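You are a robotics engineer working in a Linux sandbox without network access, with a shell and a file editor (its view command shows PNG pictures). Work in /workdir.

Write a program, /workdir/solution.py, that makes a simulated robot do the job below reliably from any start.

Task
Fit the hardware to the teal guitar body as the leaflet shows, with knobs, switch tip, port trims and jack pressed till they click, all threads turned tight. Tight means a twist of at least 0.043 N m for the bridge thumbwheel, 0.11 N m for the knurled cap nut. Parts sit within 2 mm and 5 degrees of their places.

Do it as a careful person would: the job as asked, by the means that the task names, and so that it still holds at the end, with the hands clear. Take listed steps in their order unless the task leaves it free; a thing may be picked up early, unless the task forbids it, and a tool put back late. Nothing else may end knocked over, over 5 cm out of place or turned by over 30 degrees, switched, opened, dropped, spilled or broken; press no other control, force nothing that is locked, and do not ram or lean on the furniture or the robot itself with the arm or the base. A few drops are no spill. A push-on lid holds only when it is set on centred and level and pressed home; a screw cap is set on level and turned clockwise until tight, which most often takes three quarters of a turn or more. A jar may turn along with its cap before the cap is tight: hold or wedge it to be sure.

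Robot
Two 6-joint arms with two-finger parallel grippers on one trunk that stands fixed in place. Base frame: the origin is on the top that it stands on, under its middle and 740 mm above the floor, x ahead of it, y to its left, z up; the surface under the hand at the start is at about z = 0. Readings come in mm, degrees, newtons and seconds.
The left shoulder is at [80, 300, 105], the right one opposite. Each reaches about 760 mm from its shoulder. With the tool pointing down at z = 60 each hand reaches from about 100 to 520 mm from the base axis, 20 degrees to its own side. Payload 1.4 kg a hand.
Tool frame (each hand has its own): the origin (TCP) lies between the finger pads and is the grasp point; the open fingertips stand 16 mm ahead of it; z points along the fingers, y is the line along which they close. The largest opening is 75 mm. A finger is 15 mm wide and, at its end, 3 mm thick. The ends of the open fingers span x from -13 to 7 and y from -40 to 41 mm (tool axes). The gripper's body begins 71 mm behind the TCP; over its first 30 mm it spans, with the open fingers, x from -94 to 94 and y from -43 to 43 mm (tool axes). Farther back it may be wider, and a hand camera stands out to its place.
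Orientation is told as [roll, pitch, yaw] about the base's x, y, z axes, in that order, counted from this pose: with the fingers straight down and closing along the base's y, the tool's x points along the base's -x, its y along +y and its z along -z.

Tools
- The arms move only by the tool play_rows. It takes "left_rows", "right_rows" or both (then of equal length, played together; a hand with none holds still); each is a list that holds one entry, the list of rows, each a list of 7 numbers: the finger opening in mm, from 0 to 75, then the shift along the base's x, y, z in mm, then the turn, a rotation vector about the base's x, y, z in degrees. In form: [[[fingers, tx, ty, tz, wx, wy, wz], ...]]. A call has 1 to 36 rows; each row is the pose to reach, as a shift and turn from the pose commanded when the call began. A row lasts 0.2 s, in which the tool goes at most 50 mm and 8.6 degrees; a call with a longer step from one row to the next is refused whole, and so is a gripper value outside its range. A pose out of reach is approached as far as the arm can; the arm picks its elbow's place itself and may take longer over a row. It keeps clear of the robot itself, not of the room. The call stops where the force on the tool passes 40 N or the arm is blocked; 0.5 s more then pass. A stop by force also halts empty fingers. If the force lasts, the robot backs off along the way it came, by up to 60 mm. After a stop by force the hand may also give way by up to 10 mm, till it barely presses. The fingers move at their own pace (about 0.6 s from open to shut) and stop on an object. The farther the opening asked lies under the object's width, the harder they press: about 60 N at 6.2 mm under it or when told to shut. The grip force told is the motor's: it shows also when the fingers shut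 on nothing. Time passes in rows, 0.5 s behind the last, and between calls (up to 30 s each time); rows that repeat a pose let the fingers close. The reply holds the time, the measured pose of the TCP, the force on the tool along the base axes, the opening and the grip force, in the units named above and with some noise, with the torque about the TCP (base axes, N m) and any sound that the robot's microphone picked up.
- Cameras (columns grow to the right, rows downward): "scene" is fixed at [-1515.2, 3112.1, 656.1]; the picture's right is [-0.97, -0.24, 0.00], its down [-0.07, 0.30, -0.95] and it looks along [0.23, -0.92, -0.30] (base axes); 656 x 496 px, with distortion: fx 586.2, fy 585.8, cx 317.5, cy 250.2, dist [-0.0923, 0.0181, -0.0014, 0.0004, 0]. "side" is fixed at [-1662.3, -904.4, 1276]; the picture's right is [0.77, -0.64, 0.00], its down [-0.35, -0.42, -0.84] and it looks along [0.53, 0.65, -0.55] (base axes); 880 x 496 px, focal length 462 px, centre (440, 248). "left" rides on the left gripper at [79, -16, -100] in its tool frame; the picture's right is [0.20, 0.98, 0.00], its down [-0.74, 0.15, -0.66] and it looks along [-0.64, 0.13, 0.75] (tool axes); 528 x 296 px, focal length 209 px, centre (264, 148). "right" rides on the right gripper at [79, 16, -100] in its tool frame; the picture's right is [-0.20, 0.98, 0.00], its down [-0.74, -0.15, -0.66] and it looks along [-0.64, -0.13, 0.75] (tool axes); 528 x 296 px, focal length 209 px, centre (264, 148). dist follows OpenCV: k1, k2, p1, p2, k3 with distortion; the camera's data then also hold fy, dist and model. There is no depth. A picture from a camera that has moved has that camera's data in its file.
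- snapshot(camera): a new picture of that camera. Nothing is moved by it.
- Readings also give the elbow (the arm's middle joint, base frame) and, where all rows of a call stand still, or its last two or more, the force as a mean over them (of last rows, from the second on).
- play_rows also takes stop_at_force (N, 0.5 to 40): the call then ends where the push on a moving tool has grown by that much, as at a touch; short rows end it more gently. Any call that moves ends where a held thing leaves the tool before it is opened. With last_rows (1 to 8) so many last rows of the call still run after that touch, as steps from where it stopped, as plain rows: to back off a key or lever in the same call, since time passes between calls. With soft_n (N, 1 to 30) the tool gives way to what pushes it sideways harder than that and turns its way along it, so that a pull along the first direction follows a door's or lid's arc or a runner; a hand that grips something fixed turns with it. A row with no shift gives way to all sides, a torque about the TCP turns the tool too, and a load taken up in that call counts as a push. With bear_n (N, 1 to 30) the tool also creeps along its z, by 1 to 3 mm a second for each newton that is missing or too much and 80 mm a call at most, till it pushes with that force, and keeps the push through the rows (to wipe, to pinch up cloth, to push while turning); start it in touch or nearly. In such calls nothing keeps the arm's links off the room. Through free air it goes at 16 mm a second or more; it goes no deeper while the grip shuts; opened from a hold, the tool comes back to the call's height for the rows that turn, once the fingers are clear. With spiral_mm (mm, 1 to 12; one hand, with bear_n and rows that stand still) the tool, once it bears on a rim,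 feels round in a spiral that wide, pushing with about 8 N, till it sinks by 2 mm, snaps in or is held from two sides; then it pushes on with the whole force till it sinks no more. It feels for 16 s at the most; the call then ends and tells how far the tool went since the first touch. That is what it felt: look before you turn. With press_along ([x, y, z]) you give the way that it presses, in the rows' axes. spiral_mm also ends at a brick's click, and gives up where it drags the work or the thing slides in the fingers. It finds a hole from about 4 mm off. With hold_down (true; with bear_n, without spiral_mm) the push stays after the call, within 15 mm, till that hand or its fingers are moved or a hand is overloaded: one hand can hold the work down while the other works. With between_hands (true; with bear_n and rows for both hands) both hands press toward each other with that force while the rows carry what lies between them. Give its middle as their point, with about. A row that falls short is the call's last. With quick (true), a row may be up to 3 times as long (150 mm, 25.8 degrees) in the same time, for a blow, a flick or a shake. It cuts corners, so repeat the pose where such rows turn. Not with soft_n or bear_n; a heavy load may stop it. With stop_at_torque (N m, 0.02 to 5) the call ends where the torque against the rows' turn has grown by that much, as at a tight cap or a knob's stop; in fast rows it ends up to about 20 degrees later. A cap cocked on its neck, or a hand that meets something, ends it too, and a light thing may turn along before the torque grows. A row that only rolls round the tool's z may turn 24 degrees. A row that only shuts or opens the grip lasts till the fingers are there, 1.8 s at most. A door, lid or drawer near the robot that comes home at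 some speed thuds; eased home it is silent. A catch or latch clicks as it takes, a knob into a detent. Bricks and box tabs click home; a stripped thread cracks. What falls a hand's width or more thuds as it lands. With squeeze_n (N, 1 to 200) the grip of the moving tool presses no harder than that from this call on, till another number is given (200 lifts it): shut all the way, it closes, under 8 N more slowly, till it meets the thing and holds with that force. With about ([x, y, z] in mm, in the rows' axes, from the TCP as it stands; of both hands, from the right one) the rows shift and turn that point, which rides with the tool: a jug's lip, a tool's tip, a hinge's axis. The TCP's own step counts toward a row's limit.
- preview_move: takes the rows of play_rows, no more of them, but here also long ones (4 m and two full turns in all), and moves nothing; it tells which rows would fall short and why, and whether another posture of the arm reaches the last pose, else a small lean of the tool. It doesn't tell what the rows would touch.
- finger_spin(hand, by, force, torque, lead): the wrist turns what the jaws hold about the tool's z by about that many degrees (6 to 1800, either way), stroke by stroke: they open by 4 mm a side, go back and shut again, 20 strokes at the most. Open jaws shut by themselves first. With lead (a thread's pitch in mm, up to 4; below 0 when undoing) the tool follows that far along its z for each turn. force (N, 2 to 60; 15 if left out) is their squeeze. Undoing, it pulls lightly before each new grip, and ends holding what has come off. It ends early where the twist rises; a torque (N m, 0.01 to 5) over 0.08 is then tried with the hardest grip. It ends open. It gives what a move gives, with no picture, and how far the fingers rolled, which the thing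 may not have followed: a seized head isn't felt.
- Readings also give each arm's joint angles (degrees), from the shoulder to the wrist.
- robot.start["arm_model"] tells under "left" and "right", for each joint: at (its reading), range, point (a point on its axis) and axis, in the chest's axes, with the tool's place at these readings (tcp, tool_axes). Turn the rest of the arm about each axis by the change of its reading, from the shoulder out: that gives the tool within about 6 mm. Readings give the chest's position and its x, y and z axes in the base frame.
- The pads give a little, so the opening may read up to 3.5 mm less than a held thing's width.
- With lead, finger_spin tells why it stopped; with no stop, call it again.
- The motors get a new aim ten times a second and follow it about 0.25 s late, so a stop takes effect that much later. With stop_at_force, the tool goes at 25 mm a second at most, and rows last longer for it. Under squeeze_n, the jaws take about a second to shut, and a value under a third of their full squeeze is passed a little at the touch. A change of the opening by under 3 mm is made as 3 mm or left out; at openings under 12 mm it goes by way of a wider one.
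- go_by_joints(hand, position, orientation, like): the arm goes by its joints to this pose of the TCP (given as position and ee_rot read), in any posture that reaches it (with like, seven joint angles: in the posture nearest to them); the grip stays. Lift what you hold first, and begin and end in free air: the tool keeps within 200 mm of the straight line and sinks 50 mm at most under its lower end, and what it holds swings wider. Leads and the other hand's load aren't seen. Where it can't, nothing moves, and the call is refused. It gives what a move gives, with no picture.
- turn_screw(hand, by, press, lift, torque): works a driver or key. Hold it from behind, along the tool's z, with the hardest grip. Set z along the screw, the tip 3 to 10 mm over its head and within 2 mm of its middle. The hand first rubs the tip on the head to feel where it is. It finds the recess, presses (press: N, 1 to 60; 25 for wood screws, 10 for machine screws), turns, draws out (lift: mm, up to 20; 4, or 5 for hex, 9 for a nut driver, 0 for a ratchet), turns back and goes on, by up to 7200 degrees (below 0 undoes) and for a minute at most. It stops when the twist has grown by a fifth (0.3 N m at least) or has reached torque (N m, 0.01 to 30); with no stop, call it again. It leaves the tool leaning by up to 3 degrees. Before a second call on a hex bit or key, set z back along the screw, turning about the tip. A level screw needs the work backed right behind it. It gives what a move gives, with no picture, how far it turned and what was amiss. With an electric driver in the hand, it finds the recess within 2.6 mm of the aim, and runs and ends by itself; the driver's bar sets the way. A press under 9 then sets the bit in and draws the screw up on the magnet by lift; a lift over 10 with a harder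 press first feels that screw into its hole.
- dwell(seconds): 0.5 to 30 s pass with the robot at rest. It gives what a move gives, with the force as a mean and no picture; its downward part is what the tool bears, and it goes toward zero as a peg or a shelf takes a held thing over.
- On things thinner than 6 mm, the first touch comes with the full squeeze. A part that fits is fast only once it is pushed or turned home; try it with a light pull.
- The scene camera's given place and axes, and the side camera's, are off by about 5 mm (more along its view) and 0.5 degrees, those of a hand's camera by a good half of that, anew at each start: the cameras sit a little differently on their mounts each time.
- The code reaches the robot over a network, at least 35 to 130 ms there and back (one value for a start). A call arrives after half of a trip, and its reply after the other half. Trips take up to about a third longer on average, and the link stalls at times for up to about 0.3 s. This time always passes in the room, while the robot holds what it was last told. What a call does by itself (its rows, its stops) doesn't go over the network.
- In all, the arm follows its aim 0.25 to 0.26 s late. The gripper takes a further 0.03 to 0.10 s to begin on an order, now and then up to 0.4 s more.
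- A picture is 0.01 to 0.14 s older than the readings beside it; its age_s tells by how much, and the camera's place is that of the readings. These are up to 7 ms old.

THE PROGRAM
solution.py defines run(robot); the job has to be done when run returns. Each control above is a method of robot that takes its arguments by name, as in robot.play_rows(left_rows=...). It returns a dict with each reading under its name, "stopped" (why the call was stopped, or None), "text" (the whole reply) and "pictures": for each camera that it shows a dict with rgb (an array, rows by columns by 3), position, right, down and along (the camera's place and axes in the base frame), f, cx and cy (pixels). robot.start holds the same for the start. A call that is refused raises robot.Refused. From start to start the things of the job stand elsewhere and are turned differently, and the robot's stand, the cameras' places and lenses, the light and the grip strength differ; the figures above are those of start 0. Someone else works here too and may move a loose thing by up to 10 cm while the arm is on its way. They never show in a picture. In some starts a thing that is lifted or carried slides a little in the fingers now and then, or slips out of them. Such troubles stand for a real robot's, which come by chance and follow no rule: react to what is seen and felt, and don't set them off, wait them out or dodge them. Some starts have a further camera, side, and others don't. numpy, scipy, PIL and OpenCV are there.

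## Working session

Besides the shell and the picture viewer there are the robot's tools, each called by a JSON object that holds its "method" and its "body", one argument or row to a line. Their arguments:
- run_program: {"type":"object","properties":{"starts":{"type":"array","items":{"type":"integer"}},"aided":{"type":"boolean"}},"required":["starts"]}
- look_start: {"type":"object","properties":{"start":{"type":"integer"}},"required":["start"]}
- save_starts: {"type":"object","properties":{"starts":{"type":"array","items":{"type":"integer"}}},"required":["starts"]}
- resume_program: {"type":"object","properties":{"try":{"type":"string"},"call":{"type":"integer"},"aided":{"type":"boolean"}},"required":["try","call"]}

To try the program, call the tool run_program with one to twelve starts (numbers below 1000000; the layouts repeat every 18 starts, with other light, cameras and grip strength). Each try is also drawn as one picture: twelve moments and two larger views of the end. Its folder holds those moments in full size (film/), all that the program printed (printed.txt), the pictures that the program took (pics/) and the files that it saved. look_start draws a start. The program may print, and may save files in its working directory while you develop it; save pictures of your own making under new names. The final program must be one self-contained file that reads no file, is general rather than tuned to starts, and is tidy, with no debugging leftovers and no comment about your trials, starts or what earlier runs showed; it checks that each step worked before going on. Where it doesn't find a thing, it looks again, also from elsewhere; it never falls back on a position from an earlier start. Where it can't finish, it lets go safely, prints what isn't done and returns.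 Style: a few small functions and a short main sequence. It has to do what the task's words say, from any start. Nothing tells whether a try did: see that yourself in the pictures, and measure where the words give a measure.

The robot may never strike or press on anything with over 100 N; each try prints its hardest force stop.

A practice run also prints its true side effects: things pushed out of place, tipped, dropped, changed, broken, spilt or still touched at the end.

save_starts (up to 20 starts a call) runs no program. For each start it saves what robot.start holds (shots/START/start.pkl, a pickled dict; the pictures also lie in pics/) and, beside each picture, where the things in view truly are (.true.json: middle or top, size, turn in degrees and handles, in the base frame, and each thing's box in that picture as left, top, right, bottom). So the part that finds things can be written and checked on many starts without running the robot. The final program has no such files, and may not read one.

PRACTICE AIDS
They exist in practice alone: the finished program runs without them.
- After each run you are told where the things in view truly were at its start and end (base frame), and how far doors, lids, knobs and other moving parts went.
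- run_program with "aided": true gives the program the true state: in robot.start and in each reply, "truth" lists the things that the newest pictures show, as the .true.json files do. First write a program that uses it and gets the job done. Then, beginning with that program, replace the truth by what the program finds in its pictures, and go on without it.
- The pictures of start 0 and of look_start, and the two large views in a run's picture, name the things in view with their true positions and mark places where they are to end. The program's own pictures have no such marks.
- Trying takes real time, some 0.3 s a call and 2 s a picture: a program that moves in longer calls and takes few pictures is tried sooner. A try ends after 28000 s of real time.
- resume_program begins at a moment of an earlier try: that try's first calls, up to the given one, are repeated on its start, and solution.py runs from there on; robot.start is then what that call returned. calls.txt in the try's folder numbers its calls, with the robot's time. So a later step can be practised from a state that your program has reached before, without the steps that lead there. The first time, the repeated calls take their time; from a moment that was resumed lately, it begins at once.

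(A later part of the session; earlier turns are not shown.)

View /workdir/tmp/v.png

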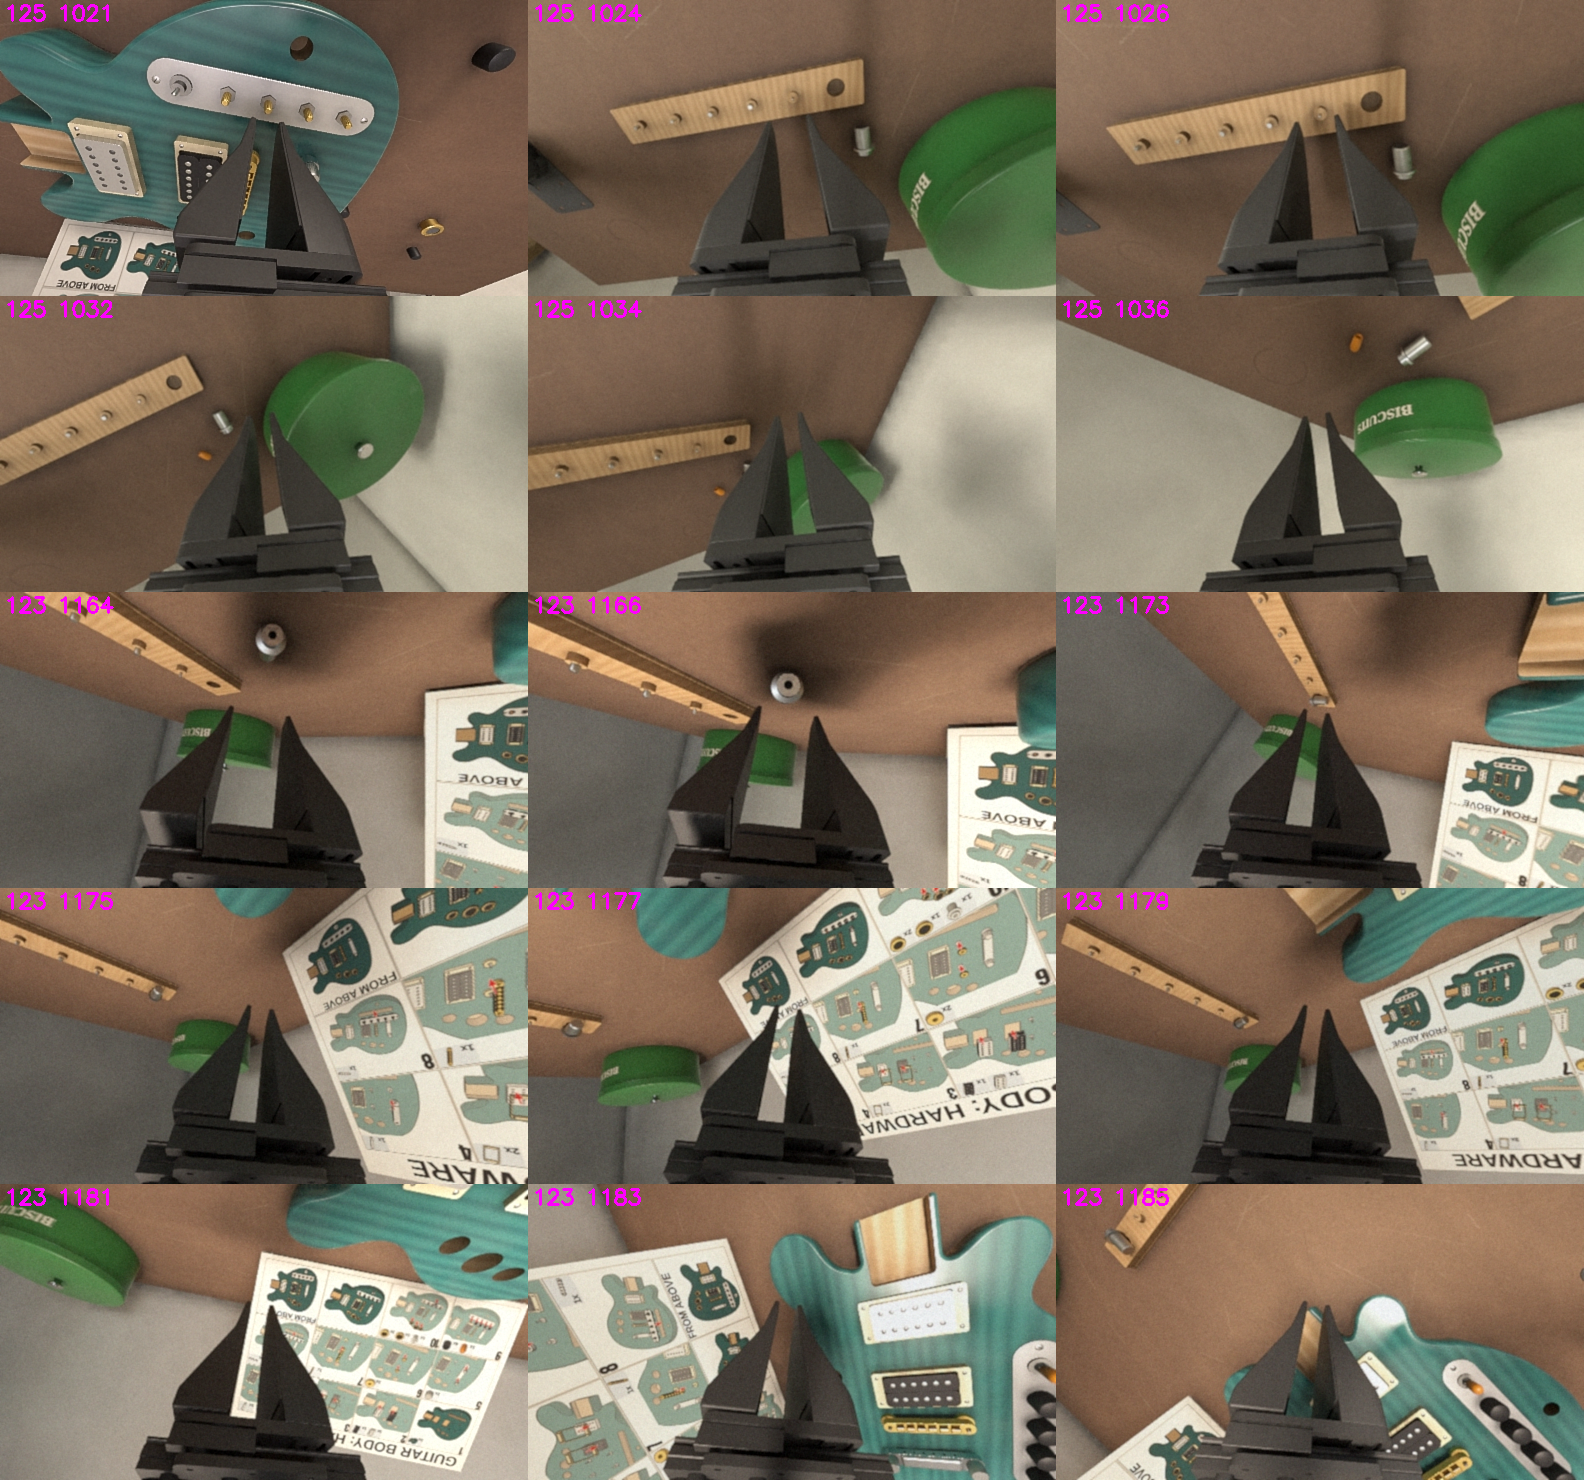

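```bash
cd /workdir/src; wc -l *; cat p8b_skills.py
```

```text
   139 p1_geo.py
   210 p2_shapes.py
   252 p3_vision.py
   145 p4_gauge.py
   386 p5_scene.py
   285 p6_arm.py
   174 p7_cell.py
   247 p8a_plan.py
   567 p8b_skills.py
    37 p9_main.py
  2442 total


# ------------------------------------------------------------------------------------ looking closely

def see_load(arm, view):
    """Learns from a picture how the part sits in the fingers; once that was felt, only a clear slip counts."""
    model, frame = [(arm.load.kind.shape, arm.part)], arm.tool @ flat(z=10)
    firm = (0.01,) * 6 if arm.load.felt else (1.5, 0.4, 0.15, 0.3, 0.3, 0.5)
    match = fit(view, model, frame, firm, (3, 2, 1.5, 1.5))
    note('load', arm.load.felt, match.support, match.count, twist(inv(frame) @ match.move @ frame))  # dev
    slides = 0.3, [flat(z=-drop) for drop in (0, 4)]
    swings = 6, [frame @ pose(turn=(0, angle, 0)) @ inv(frame) for angle in (0, 8, -8)]
    for swing, starts in (slides, swings) if arm.load.kind.radius > 12 else (slides,):
        slip = max((fit(view, model, frame, (3, 0.4, 3, swing / 8, swing, swing / 8), (6, 4, 3, 2, 1.5), start)
                    for start in starts), key=lambda slip: slip.support)
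        shown = norm(np.subtract(*[view.project(carry(found.move @ arm.part, arm.load.kind.points)) for found in (slip, match)]))
        if slip.support > max(1.15 * match.support + 0.04, 0.4) and shown.mean() > 1.2:
            note('SLIP', match.support, slip.support, twist(inv(frame) @ slip.move @ frame))  # dev
            match, arm.load.felt = slip, False
    if match.support > 0.3:
        arm.load.hold = inv(arm.tool) @ match.move @ arm.part


def locate(cell, view, thing):
    """Finds how a mounted part lies in the play of its seat."""
    over = [other for other in cell.scene.group(thing.place) if other.kind is not BODY and other.pose[2, 3] > thing.pose[2, 3] + 1]
    match = fit(view.behind(model_of(over)), model_of([thing]), thing.pose, (0.7, 0.7, 0.01, 0.01, 0.01, 0.7), (3, 2, 1.5, 1.5))
    note('locate', thing.kind.name, match.support, match.count, step_to(thing.pose, match.move @ thing.pose))  # dev
    if match.support > 0.35 and match.count > 40:
        thing.offset = inv(thing.place.pose) @ match.move @ thing.pose


def focus(cell, arm, thing, point):
    """Looks closely at a thing; from then on the arm's poses near a point count from what the picture shows."""
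    for again in (False, True):
        view = cell.look(arm)[0] if again else arm.view()
        own = cell.scene.without(view, thing.place)
        if arm.load:
            see_load(arm, view)
            own = own.behind([(arm.load.kind.shape, arm.part)])
        spread = (1.5, 1.5, 1, 0.2, 0.2, 0.3) if thing.rest is None else (3, 3, 0.4, 0.12, 0.12, 1)
        match = fit(own, model_of(cell.scene.group(thing.place)), flat(*point), spread, (5, 3, 2, 1.5))
        note('focus', match.support, match.count, step_to(flat(*point), match.move @ flat(*point)))  # dev
        if match.support > 0.35:
            arm.correction = inv(match.move) @ arm.correction
            own.camera = view.camera = arm.camera
            dump(cell, arm, view)  # dev
            return own
    cell.scene.remove([thing] if thing.rest else [])
    raise Trouble(f'the {thing.kind.name} is not where it was')


# ------------------------------------------------------------------------------------ handling

SQUEEZE = 60


def approach(cell, arm, thing, stance, gap):
    """Brings the empty hand to just above a thing, and gives two views of it; stance is the tool's pose in the thing's frame."""
    def above(height):
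        return arm.gauge.frames(arm.above(arm.gauge.joints_for(thing.pose @ stance), height))[-1, 0]

    arm.opening, planned = gap, thing.pose
    top = carry(planned, thing.kind.points)[:, 2].max() + 5 - carry(planned @ stance, finger_points(0))[:, 2].min()
    cell.travel(arm, arm.gauge.joints_for(above(top + 38))[0])
    view, seen = cell.look(arm)
    if thing.rest and not (thing.place in seen and thing in cell.scene.things):
        cell.scene.remove(cell.scene.group(thing.place))
        raise Trouble(f'the {thing.kind.name} is gone')
    if norm(step_to(planned, thing.pose)[:3]) > 14:
        raise Trouble(f'the {thing.kind.name} was moved')
    joints = arm.gauge.joints_for(thing.pose @ stance)
    if thing.rest and min(arm.clearances(cell.terrain(arm, thing), joints, gap - 4)[:2]) < -2.5:
        arm.shunned.append(joints[0])
        raise Trouble(f'something is in the way of the {thing.kind.name}')
    arm.check(arm.reach(above(top)))
    close_view = focus(cell, arm, thing, thing.pose[:3, 3])
    arm.settle(above(top), 1.3)
    return view, close_view


def check_side_up(thing, views):
    """A fallen bar or pickup looks much the same either way up, but for the relief along its top."""
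    kind, level, relief = thing.kind, thing.pose @ inv(thing.rest.pose), 0
    for view, x in product(views, (9.5, -9.5) if kind in (BLACK, SILVER) else (0,)):
        lines = grid((x - 2, x, x + 2), np.linspace(-0.68, 0.68, 60) * kind.radius, [kind.height - 1])
        pixels = view.project(carry(level, lines)).reshape(3, 60, 2)
        profile = np.where(view.shows(pixels).all(0), sample(view.colour, pixels)[..., 0].mean(0), np.nan)
        relief = np.nanmax([relief, *abs(profile[4:] - 2 * profile[2:-2] + profile[:-4])])
    note('RELIEF', thing.kind.name, tilt_of(thing.rest.pose), relief)  # dev
    right, wrong = [UPRIGHTS[kind], FLIPPED[kind]][::1 if relief > 0.2 else -1]
    if thing.rest is wrong:
        thing.offset, thing.rest, thing.upset = inv(thing.place.pose) @ level @ right.pose, right, True
        raise Trouble(f'the {kind.name} lies the other way up')


def grasp(arm, kind, width):
    arm.grip(0, squeeze_n=SQUEEZE)
    note('gripped', arm.gap, width, arm.force)  # dev
    if not width - 4 < arm.gap < width + 1.5:
        raise Trouble(f'the fingers did not close well on the {kind.name}')


def pick(cell, plan):
    arm, thing, stance, load = plan.arm, plan.thing, plan.stance, plan.load
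    views = approach(cell, arm, thing, stance, plan.gap)
    if thing.kind in cell.fallen and thing.kind in FLIPPED:
        check_side_up(thing, views)
    arm.check(arm.reach(thing.pose @ stance, 5))
    arm.settle(thing.pose @ stance, 1, 2)
    note('at grasp', step_to(arm.tool, thing.pose @ stance))  # dev
    hold = inv(arm.tool) @ thing.pose @ stance @ load.hold
    hold[1, 3] = load.hold[1, 3]
    cell.scene.remove([thing])
    grasp(arm, thing.kind, load.width)
    cell.scene.take(thing)
    arm.load = Load(load.rest, hold, load.width)
    arm.lift(45)


def release(arm, by=9):
    load, arm.load = arm.load, None
    arm.grip(opened(load.width, by), squeeze_n=200)


def put_down(cell, arm, target):
    """Puts the held part on the bench; where it is not to lie level there, it is let topple and the hand draws back."""
    rest, tool = arm.load.rest, target @ inv(arm.load.hold)
    cell.travel(arm, arm.above(arm.gauge.joints_for(tool), 40))
    see_load(arm, cell.look(arm)[0])
    if tilt_of(target @ inv(rest.pose)) < 12:
        arm.check(arm.reach(flat(z=4) @ target @ inv(arm.load.hold)))
        arm.rise(arm.push(14) - 1)
        level = arm.part @ inv(rest.pose)
        cell.scene.things += things_at(rest, flat(*level[:2, 3], 0, yaw_of(level)))
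        release(arm)
    else:
        arm.check(arm.reach(flat(z=2) @ tool, 8))
        release(arm, 75)
        with suppress(Trouble):
            arm.reach(flat(z=8) @ tool @ flat(z=-45), 8)
    note('put down', target[:3, 3], tilt_of(target), arm.force)  # dev
    arm.lift(50)


def free_hand(cell, arm):
    """After a mishap: puts aside what the hand still holds, and takes it up and away."""
    if arm.load and arm.gap < arm.load.width - 4:
        arm.load = None
    elif not arm.load and arm.opening == 0 and arm.gap > 3:
        arm.grip(opened(arm.gap, 9), squeeze_n=200)
    for _ in range(3):
        with suppress(Trouble):
            if arm not in cell.parked and min(arm.clearances(cell.terrain(arm), arm.joints, arm.gap)[:2]) < 25:
                arm.lift(35)
            if arm.load:
                put_down(cell, arm, plan_aside(cell, arm))
            return
    if arm.load:
        release(arm)


def recover(cell, trouble):
    """Frees the hands after a mishap, and notes a part that has slipped out."""
    print(f'Mishap: {trouble}.')
    for arm in cell.arms:
        load = arm.load
        free_hand(cell, arm)
        if load and cell.scene.lacking(load.kind):
            cell.fallen.add(load.kind)


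def shove(cell, thing):
    """Pushes a part that the fingers cannot get around into the open."""
    arm, tool, shift = plan_shove(cell, thing)
    stance = inv(thing.pose) @ tool
    approach(cell, arm, thing, stance, 0)
    arm.check(arm.reach(thing.pose @ stance, 5))
    cell.scene.remove([thing])
    for share in (1, 0.9):
        arm.check(arm.reach(pose(share * shift) @ thing.pose @ stance, 5))
    arm.lift(50)


def sweep_out(cell, arm, thing, target):
    """Slides the held ring in beside a thing, sweeps that along with it and puts the ring aside."""
    def tool_at(along, inward):
        return pose(thing.pose[:3, 3] + along * push + inward * run_up) @ offset @ inv(arm.load.hold)

    offset, signs = pose(-thing.pose[:3, 3]) @ target, np.sign(carry(inv(target), thing.pose[:3, 3]))
    push, run_up = SWEEP * signs[0] * target[:3, 0], RUN_UP * signs[1] * target[:3, 1]
    cell.travel(arm, arm.above(arm.gauge.joints_for(tool_at(0, 0)), 30))
    cell.look(arm)
    for height in (10, 0):
        with suppress(Trouble):   # the ring may hide the thing
            focus(cell, arm, thing, thing.pose[:3, 3])
        arm.check(arm.reach(flat(z=height) @ tool_at(0, 0)))
    note('SWEEP', step_to(tool_at(0, 0), arm.tool), push)  # dev
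    cell.scene.remove([thing])
    cell.scene.things += things_at(thing.rest, pose(0.95 * push) @ thing.pose)
    for along, inward in ((0, 1), (1, 1), (0.93, 0)):
        arm.check(arm.reach(tool_at(along, inward), 6))
    arm.lift(45)
    cell.look(arm)
    put_down(cell, arm, plan_aside(cell, arm))


def gather(cell):
    """Sweeps out the small parts that lie where no hand can go, while there still is a loose ring to do that with."""
    mishaps = 0
    for _ in range(6):
        stranded = [thing for kind in (KNOB, SMALL_TRIM) for thing in cell.scene.loose(kind) if cost_to_take(cell, thing) >= NO_WAY]
        if not stranded or mishaps == 3:
            return
        try:
            cell.search(RING, cell.body.pose)
            plan = plan_sweep(cell, stranded[0])
            note('PLAN', 'pickup ring', plan.arm.name, plan.cost, plan.direct, 180 - tilt_of(plan.target @ inv(plan.load.hold)), plan.thing.pose[:2, 3], plan.target[:3, 3])  # dev
            pick(cell, plan)
            if plan.direct:
                sweep_out(cell, plan.arm, stranded[0], plan.target)
            else:
                put_down(cell, plan.arm, plan.target)
        except Trouble as trouble:
            mishaps += 1
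            recover(cell, trouble)
            cell.look_around(stranded[0].pose, 130)


def inspect(cell, arm, thing):
    """Looks at a mounted part from where the hand is; tells whether it shows, and is down in its seat."""
    view = focus(cell, arm, cell.body, thing.pose[:3, 3])
    match = fit(view, model_of([thing]), thing.pose, (0.5, 0.5, 4, 4, 4, 0.7), (7, 5, 3, 2, 1.5))
    high = np.max(carry(match.move @ thing.pose, thing.kind.points)[:, 2] - carry(thing.pose, thing.kind.points)[:, 2])
    note('INSPECT', thing.kind.name, match.support, match.count, high, step_to(thing.pose, match.move @ thing.pose))  # dev
    if high < 2.5:
        locate(cell, view, thing)
    return match.support > 0.42 and high < 3.5


def tap(cell, thing, most):
    """Presses on a mounted part with the shut fingers; gives the arm."""
    top = thing.pose @ flat(z=thing.kind.height)
    arm, tool = plan_tap(cell, top)
    stance = inv(thing.pose) @ flat(z=8) @ tool
    note('TAP', thing.kind.name, arm.name, 180 - tilt_of(tool))  # dev
    approach(cell, arm, thing, stance, 0)
    arm.settle(flat(z=3) @ thing.pose @ stance, 0.8, 2)
    arm.rise(arm.push(16) - 1)
    arm.press(top[:3, 3], most)
    arm.lift(30)
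    return arm


# ------------------------------------------------------------------------------------ fitting

@dataclass(eq=False)
class Seat:
    """Where a part goes on its host, and by which sort of fitting.

    In mm above that, it meets the host at entry, is surely in below inside, and is let go at release.
    """
    kind: Kind
    host: 'Seat'
    offset: np.ndarray
    entry: float
    inside: float
    fitting: type
    release: float = 0


class Fitting:
    """The work on a part that only has to rest in its seat; offset is the seat as that part has to be turned."""

    def __init__(self, cell, arm, seat, host, offset):
        self.cell, self.arm, self.seat, self.host, self.offset = cell, arm, seat, host, offset
        self.rim, self.lag, self.tries, self.thing = seat.entry, 0, iter(range(18)), None
        self.clicks = cell.clicks

    @property
    def goal(self):
        return self.host.pose @ self.offset

    @property
    def height(self):
        return self.arm.part[2, 3] - self.goal[2, 3]

    @property
    def to_go(self):
        """The height of the part above its seat, counted from where the rim was felt."""
        return self.height - self.rim + self.seat.entry

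    @property
    def clicked(self):
        return self.cell.clicks > self.clicks

    def tool_at(self, shift):
        return pose(shift) @ self.goal @ inv(self.arm.load.hold)

    def focus(self):
        view = focus(self.cell, self.arm, self.host, self.goal[:3, 3])
        if self.host.kind is not BODY:
            locate(self.cell, view, self.host)

    def arrive(self):
        arm = self.arm
        self.cell.travel(arm, arm.above(arm.gauge.joints_for(self.tool_at((0, 0, self.seat.entry))), 30))
        self.cell.look(arm)
        self.focus()

    def lower(self, aside, start, floor):
        """Lines the part up at a height, by pictures, and lowers it lightly till it is held up."""
        for _ in range(2):
            self.arm.settle(self.tool_at((*aside, start)), 0.6, 2)
            self.focus()
            miss = step_to(self.arm.tool, self.tool_at((*aside, start)))
            note('line', miss)  # dev
            if norm(miss * (1, 1, 0.2, 0.5, 0.5, 0.7)) < 0.45:
                break
        else:
            self.arm.settle(self.tool_at((*aside, start)), 0.45, 1)
        self.lag = self.arm.push(self.height - floor)
        self.focus()

    def ease(self, height):
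        """Takes the command back to this height above where the part is."""
        self.arm.rise(self.lag + height)
        self.lag = max(-height, 0)

    def feel_rim(self):
        """Rests the part beside its seat: the rim's height shows how far from the camera the part is."""
        arm, kind = self.arm, self.seat.kind
        across = (arm.tool[:2, 1] if kind.turns == ROUND else self.goal[:2, 0])
        self.lower(across / norm(across) * min(4.3, 0.62 * kind.points[:, 0].max()), self.seat.entry + 6, self.seat.entry - 6)
        error, ray = self.height - self.seat.entry, arm.part[:3, 3] - arm.camera[:3, 3]
        ray /= norm(ray)
        note('PROBE', kind.name, error, ray, step_to(self.goal, arm.part), arm.force)  # dev
        if abs(error) < 5:
            arm.load.hold = inv(arm.tool) @ pose(-error * ray * ray[2] / (ray[2] ** 2 + 0.035)) @ arm.part
            self.rim = self.height
        arm.load.felt = True
        self.ease(self.seat.entry + 3 - self.height)

    def wiggle(self, size):
        """Rocks a part that hangs halfway in, under a light push, so that it slides off what holds it up."""
        self.ease(-1.8)
        before, phase = self.height, np.linspace(0, 2 * np.pi, 31)[1:]
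        sway = size * np.c_[np.sin(5 * phase), np.sin(2 * phase), np.zeros(30)] @ self.goal[:3, :3].T
        self.arm.check(self.arm.play(np.c_[sway, np.zeros((30, 2)), 0.3 * size * np.sin(3 * phase)]))
        self.lag = self.arm.push(self.height - self.seat.release + 3, self.lag + self.height - before)
        self.focus()
        note('WIGGLE', size, before, self.height, step_to(self.goal, self.arm.part))  # dev

    def next_aim(self, misses):
        """Where the seat most likely is after the aims and tool poses that missed it, less how the hand strays."""
        spots = raised_to(grid(*[np.linspace(-3, 3, 25)] * 2), 0)
        chances, stray = (1 + norm(spots / (0.6, 0.9, 1)) ** 2) ** -2.5, np.zeros(2)
        spots = carry(flat(yaw=yaw_of(self.arm.camera)), spots)[:, :2]
        for aim, tool in misses:
            landed = step_to(self.goal, self.goal @ tool @ self.arm.load.hold)[:2]
            chances *= 1 - 0.8 * np.exp(-(norm(spots - landed) / 0.7) ** 2)
            stray += (landed - aim).clip(-2, 2) / (len(misses) + 1)
        return spots[cv2.GaussianBlur(chances.reshape(25, 25), (0, 0), 1.6).argmax()] - stray

    def insert(self):
        """Feels the part into its seat: where it is held up, it is lifted and tried a little beside."""
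        arm, seat, misses = self.arm, self.seat, []
        for count in self.tries:
            if count:
                self.ease(self.rim + 3 - self.height)
            if count % 6 == 0 or not arm.load.felt:
                misses *= arm.load.felt
                self.feel_rim()
            aim = self.next_aim(misses)
            self.lower(aim, self.rim + 3, seat.release - 3)
            misses.append((aim, inv(self.goal) @ arm.tool))
            note('TRY', seat.kind.name, count, aim, step_to(self.goal, arm.part), self.rim, arm.force)  # dev
            for size in (3, 5):
                if seat.inside <= self.to_go < seat.entry - 2.3 and not self.clicked:
                    self.wiggle(size)
            if self.to_go < seat.inside or self.clicked:
                return
        raise Trouble(f'the {seat.kind.name} did not go in')

    def set_in(self):
        self.insert()
        self.ease(-1)

    def mount(self):
        """Notes the part as a thing on the body."""
        kind = self.seat.kind
        self.thing = Thing(kind, self.host.place, inv(self.host.place.pose) @ self.goal, None, seated(kind, self.goal))
        self.cell.scene.things.append(self.thing)
        self.cell.fitted[self.seat] = self

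    def let_go(self):
        release(self.arm)
        self.mount()
        self.arm.lift(32)

    def secure(self):
        """Makes sure of the part once it is let go; tells whether that is confirmed."""
        if inspect(self.cell, self.arm, self.thing):
            return True
        self.cell.look_at(self.arm, near(self.thing.pose, 50))
        if not inspect(self.cell, self.arm, self.thing):
            self.arm = tap(self.cell, self.thing, 10)
        return inspect(self.cell, self.arm, self.thing)


class PushFit(Fitting):
    """A part that clicks home: it is pressed in the grip where the fingers have room for that, else with their tips."""

    def set_in(self):
        super().set_in()
        while not (self.seat.release or self.clicked):
            self.arm.press(self.arm.part[:3, 3], 22)
            self.lag = 0
            self.focus()
            note('PRESSED', self.to_go, self.clicked)  # dev
            if self.clicked or self.to_go < 3.5:
                break
            super().set_in()

    def secure(self):
        for most in (27, 32):
            inspect(self.cell, self.arm, self.thing)
            if self.clicked:
                return True
            self.arm = tap(self.cell, self.thing, most)
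        inspect(self.cell, self.arm, self.thing)
        return self.clicked


class Thread(Fitting):
    """A nut: so many turns take it down its thread of 1 mm pitch, and it is ended with this twist."""
    NUTS = {NUT: (6.2, 0.155), WHEEL: (3, 0.1)}
    turned = 0

    def set_in(self):
        """Sets the nut on and gives it a first turn, as far as the arm has room."""
        self.insert()
        self.ease(-2)
        arm, axis = self.arm, flat(*self.goal[:3, 3])
        tools = np.array([axis @ flat(yaw=-angle) @ inv(axis) @ arm.tool for angle in range(0, 121, STRIDE)])
        joints = arm.gauge.joints_for(inv(arm.correction) @ tools)
        fingers, palm, _ = arm.clearances(self.cell.terrain(arm), joints, arm.load.width + 9, loaded=False)
        count = np.argmin(np.r_[(arm.gauge.room(joints) > 4) & (fingers > -1.5) & (palm > 5), False])
        if count > 2:
            arm.check(arm.pass_through(tools[1:count]))
            self.turned = (count - 1) * STRIDE / 360

    def secure(self):
        """Turns the nut down, stroke by stroke, till it resists twice in a row."""
        cell, thing, (turns, torque) = self.cell, self.thing, self.NUTS[self.seat.kind]
        arm, tools = plan_stroke(cell, thing)
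        note('RANGE', arm.name, self.turned * 360, len(tools) * STRIDE, 180 - tilt_of(tools[0]))  # dev
        tools, width, reached, tight = inv(thing.pose) @ tools, thing.kind.grips[0].width, 0, 0
        approach(cell, arm, thing, flat(z=turns) @ tools[0], opened(width, 9))
        for _ in range(int(2 * turns * 360 / STRIDE / len(tools)) + 4):
            stroke = flat(z=max(turns - self.turned, 0)) @ thing.pose @ tools
            if reached > 1:
                arm.check(arm.pass_through(flat(z=3) @ stroke[reached - 1::-1]))
            arm.settle(stroke[0], 0.9, 3)
            grasp(arm, thing.kind, width)
            free = arm.moment[2]
            stopped = arm.pass_through(stroke[1:], stop_at_torque=torque)['stopped']
            reached = np.argmin(norm(twist(inv(stroke) @ arm.tool)))
            self.turned += reached * STRIDE / 360
            tight = (tight + 1) * (self.turned > 0.7 * turns and bool(stopped or arm.moment[2] - free > torque))
            note('STROKE', self.turned * 360, free, arm.moment[2], arm.gap, arm.force, stopped, tight)  # dev
            arm.grip(opened(width, 9))
            if tight == 2:
                break
        arm.lift(32)
        inspect(cell, arm, thing)
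        return tight == 2


def adopt(cell, seat, host):
    """Mounts a part that has fallen into its seat; tells whether there is one."""
    for thing in cell.scene.loose(seat.kind):
        miss = step_to(host.pose @ seat.offset, thing.pose)
        if norm(miss[:2]) < 3 and abs(miss[2]) < seat.inside + 2 and tilt_of(thing.pose) < 5:
            cell.scene.remove([thing])
            seat.fitting(cell, min(cell.arms, key=lambda arm: arm in cell.parked), seat, host, seat.offset).mount()
    return seat in cell.fitted


def plan_fetch(cell, seat, host):
    """The next move of a part for a seat; an upset one goes first."""
    goals, loose = turned(flat(z=seat.release) @ host.pose @ seat.offset, seat.kind.turns), cell.scene.loose(seat.kind)
    plans = [plan_righting(cell, thing) for thing in loose if thing.upset] or [
        plan_move(cell, [thing for thing in loose if thing.rest is rest], goals, seat.entry - seat.release + 16)
        for rest in dict.fromkeys(thing.rest for thing in loose)]
    plan = min(plans, key=lambda plan: plan.cost)
    note('PLAN', seat.kind.name, plan.arm.name, plan.cost, plan.direct, 180 - tilt_of(plan.thing.pose @ plan.stance), 180 - tilt_of(plan.target @ inv(plan.load.hold)), plan.thing.pose[:3, 3], plan.gap, tilt_of(plan.thing.pose), tilt_of(plan.target))  # dev
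    return plan


def carry_out(cell, plan, seat, host):
    """Makes a planned move; gives the pose near which the part then is."""
    if plan.cost >= NO_WAY:
        cell.look_around(plan.thing.pose, 130)
        if plan.thing in cell.scene.things and cost_to_take(cell, plan.thing) >= NO_WAY:
            shove(cell, plan.thing)
        return plan.thing.pose
    offset = flat(z=-seat.release) @ inv(host.pose) @ plan.target   # before new looks refine the host's pose
    pick(cell, plan)
    if plan.direct:
        fitting = seat.fitting(cell, plan.arm, seat, host, offset)
        fitting.arrive()
        fitting.set_in()
        fitting.let_go()
    else:
        put_down(cell, plan.arm, plan.target)
    return plan.target


def bring(cell, seat):
    """Brings a part to its seat, trying again after a mishap."""
    host, last, patience = cell.fitted[seat.host].thing if seat.host else cell.body, cell.body.pose, 16
    while seat not in cell.fitted:
        if patience <= 0:
            raise Trouble(f'the {seat.kind.name} could not be fitted')
        cell.search(seat.kind, last, [inv(cell.body.pose) @ host.pose @ seat.offset])
        if not adopt(cell, seat, host):
            plan = plan_fetch(cell, seat, host)
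            patience -= 1 if plan.cost < NO_WAY else 3
            try:
                last = carry_out(cell, plan, seat, host)
            except Trouble as trouble:
                last = plan.arm.tool
                recover(cell, trouble)


def make_fast(cell, fitting):
    for _ in range(3):
        try:
            return fitting.secure()
        except Trouble as trouble:
            recover(cell, trouble)
    return False


def strayed(cell, fitting):
    """Tells whether a part that was taken for mounted turns up outside its seat; it then counts as loose again."""
    seat = fitting.seat
    cell.scene.remove([fitting.thing])
    cell.hunt(seat.kind, fitting.goal, [inv(cell.body.pose) @ fitting.goal])
    if cell.scene.lacking(seat.kind):
        fitting.mount()
        return False
    del cell.fitted[seat]
    cell.fallen.add(seat.kind)
    return not adopt(cell, seat, fitting.host)


def fit_part(cell, seat):
    """Fits a part; tells whether it is confirmed to be fast."""
    for _ in range(3):
        bring(cell, seat)
        if make_fast(cell, cell.fitted[seat]):
            return True
        if not strayed(cell, cell.fitted[seat]):
            return False
    raise Trouble(f'the {seat.kind.name} does not stay in its seat')
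```

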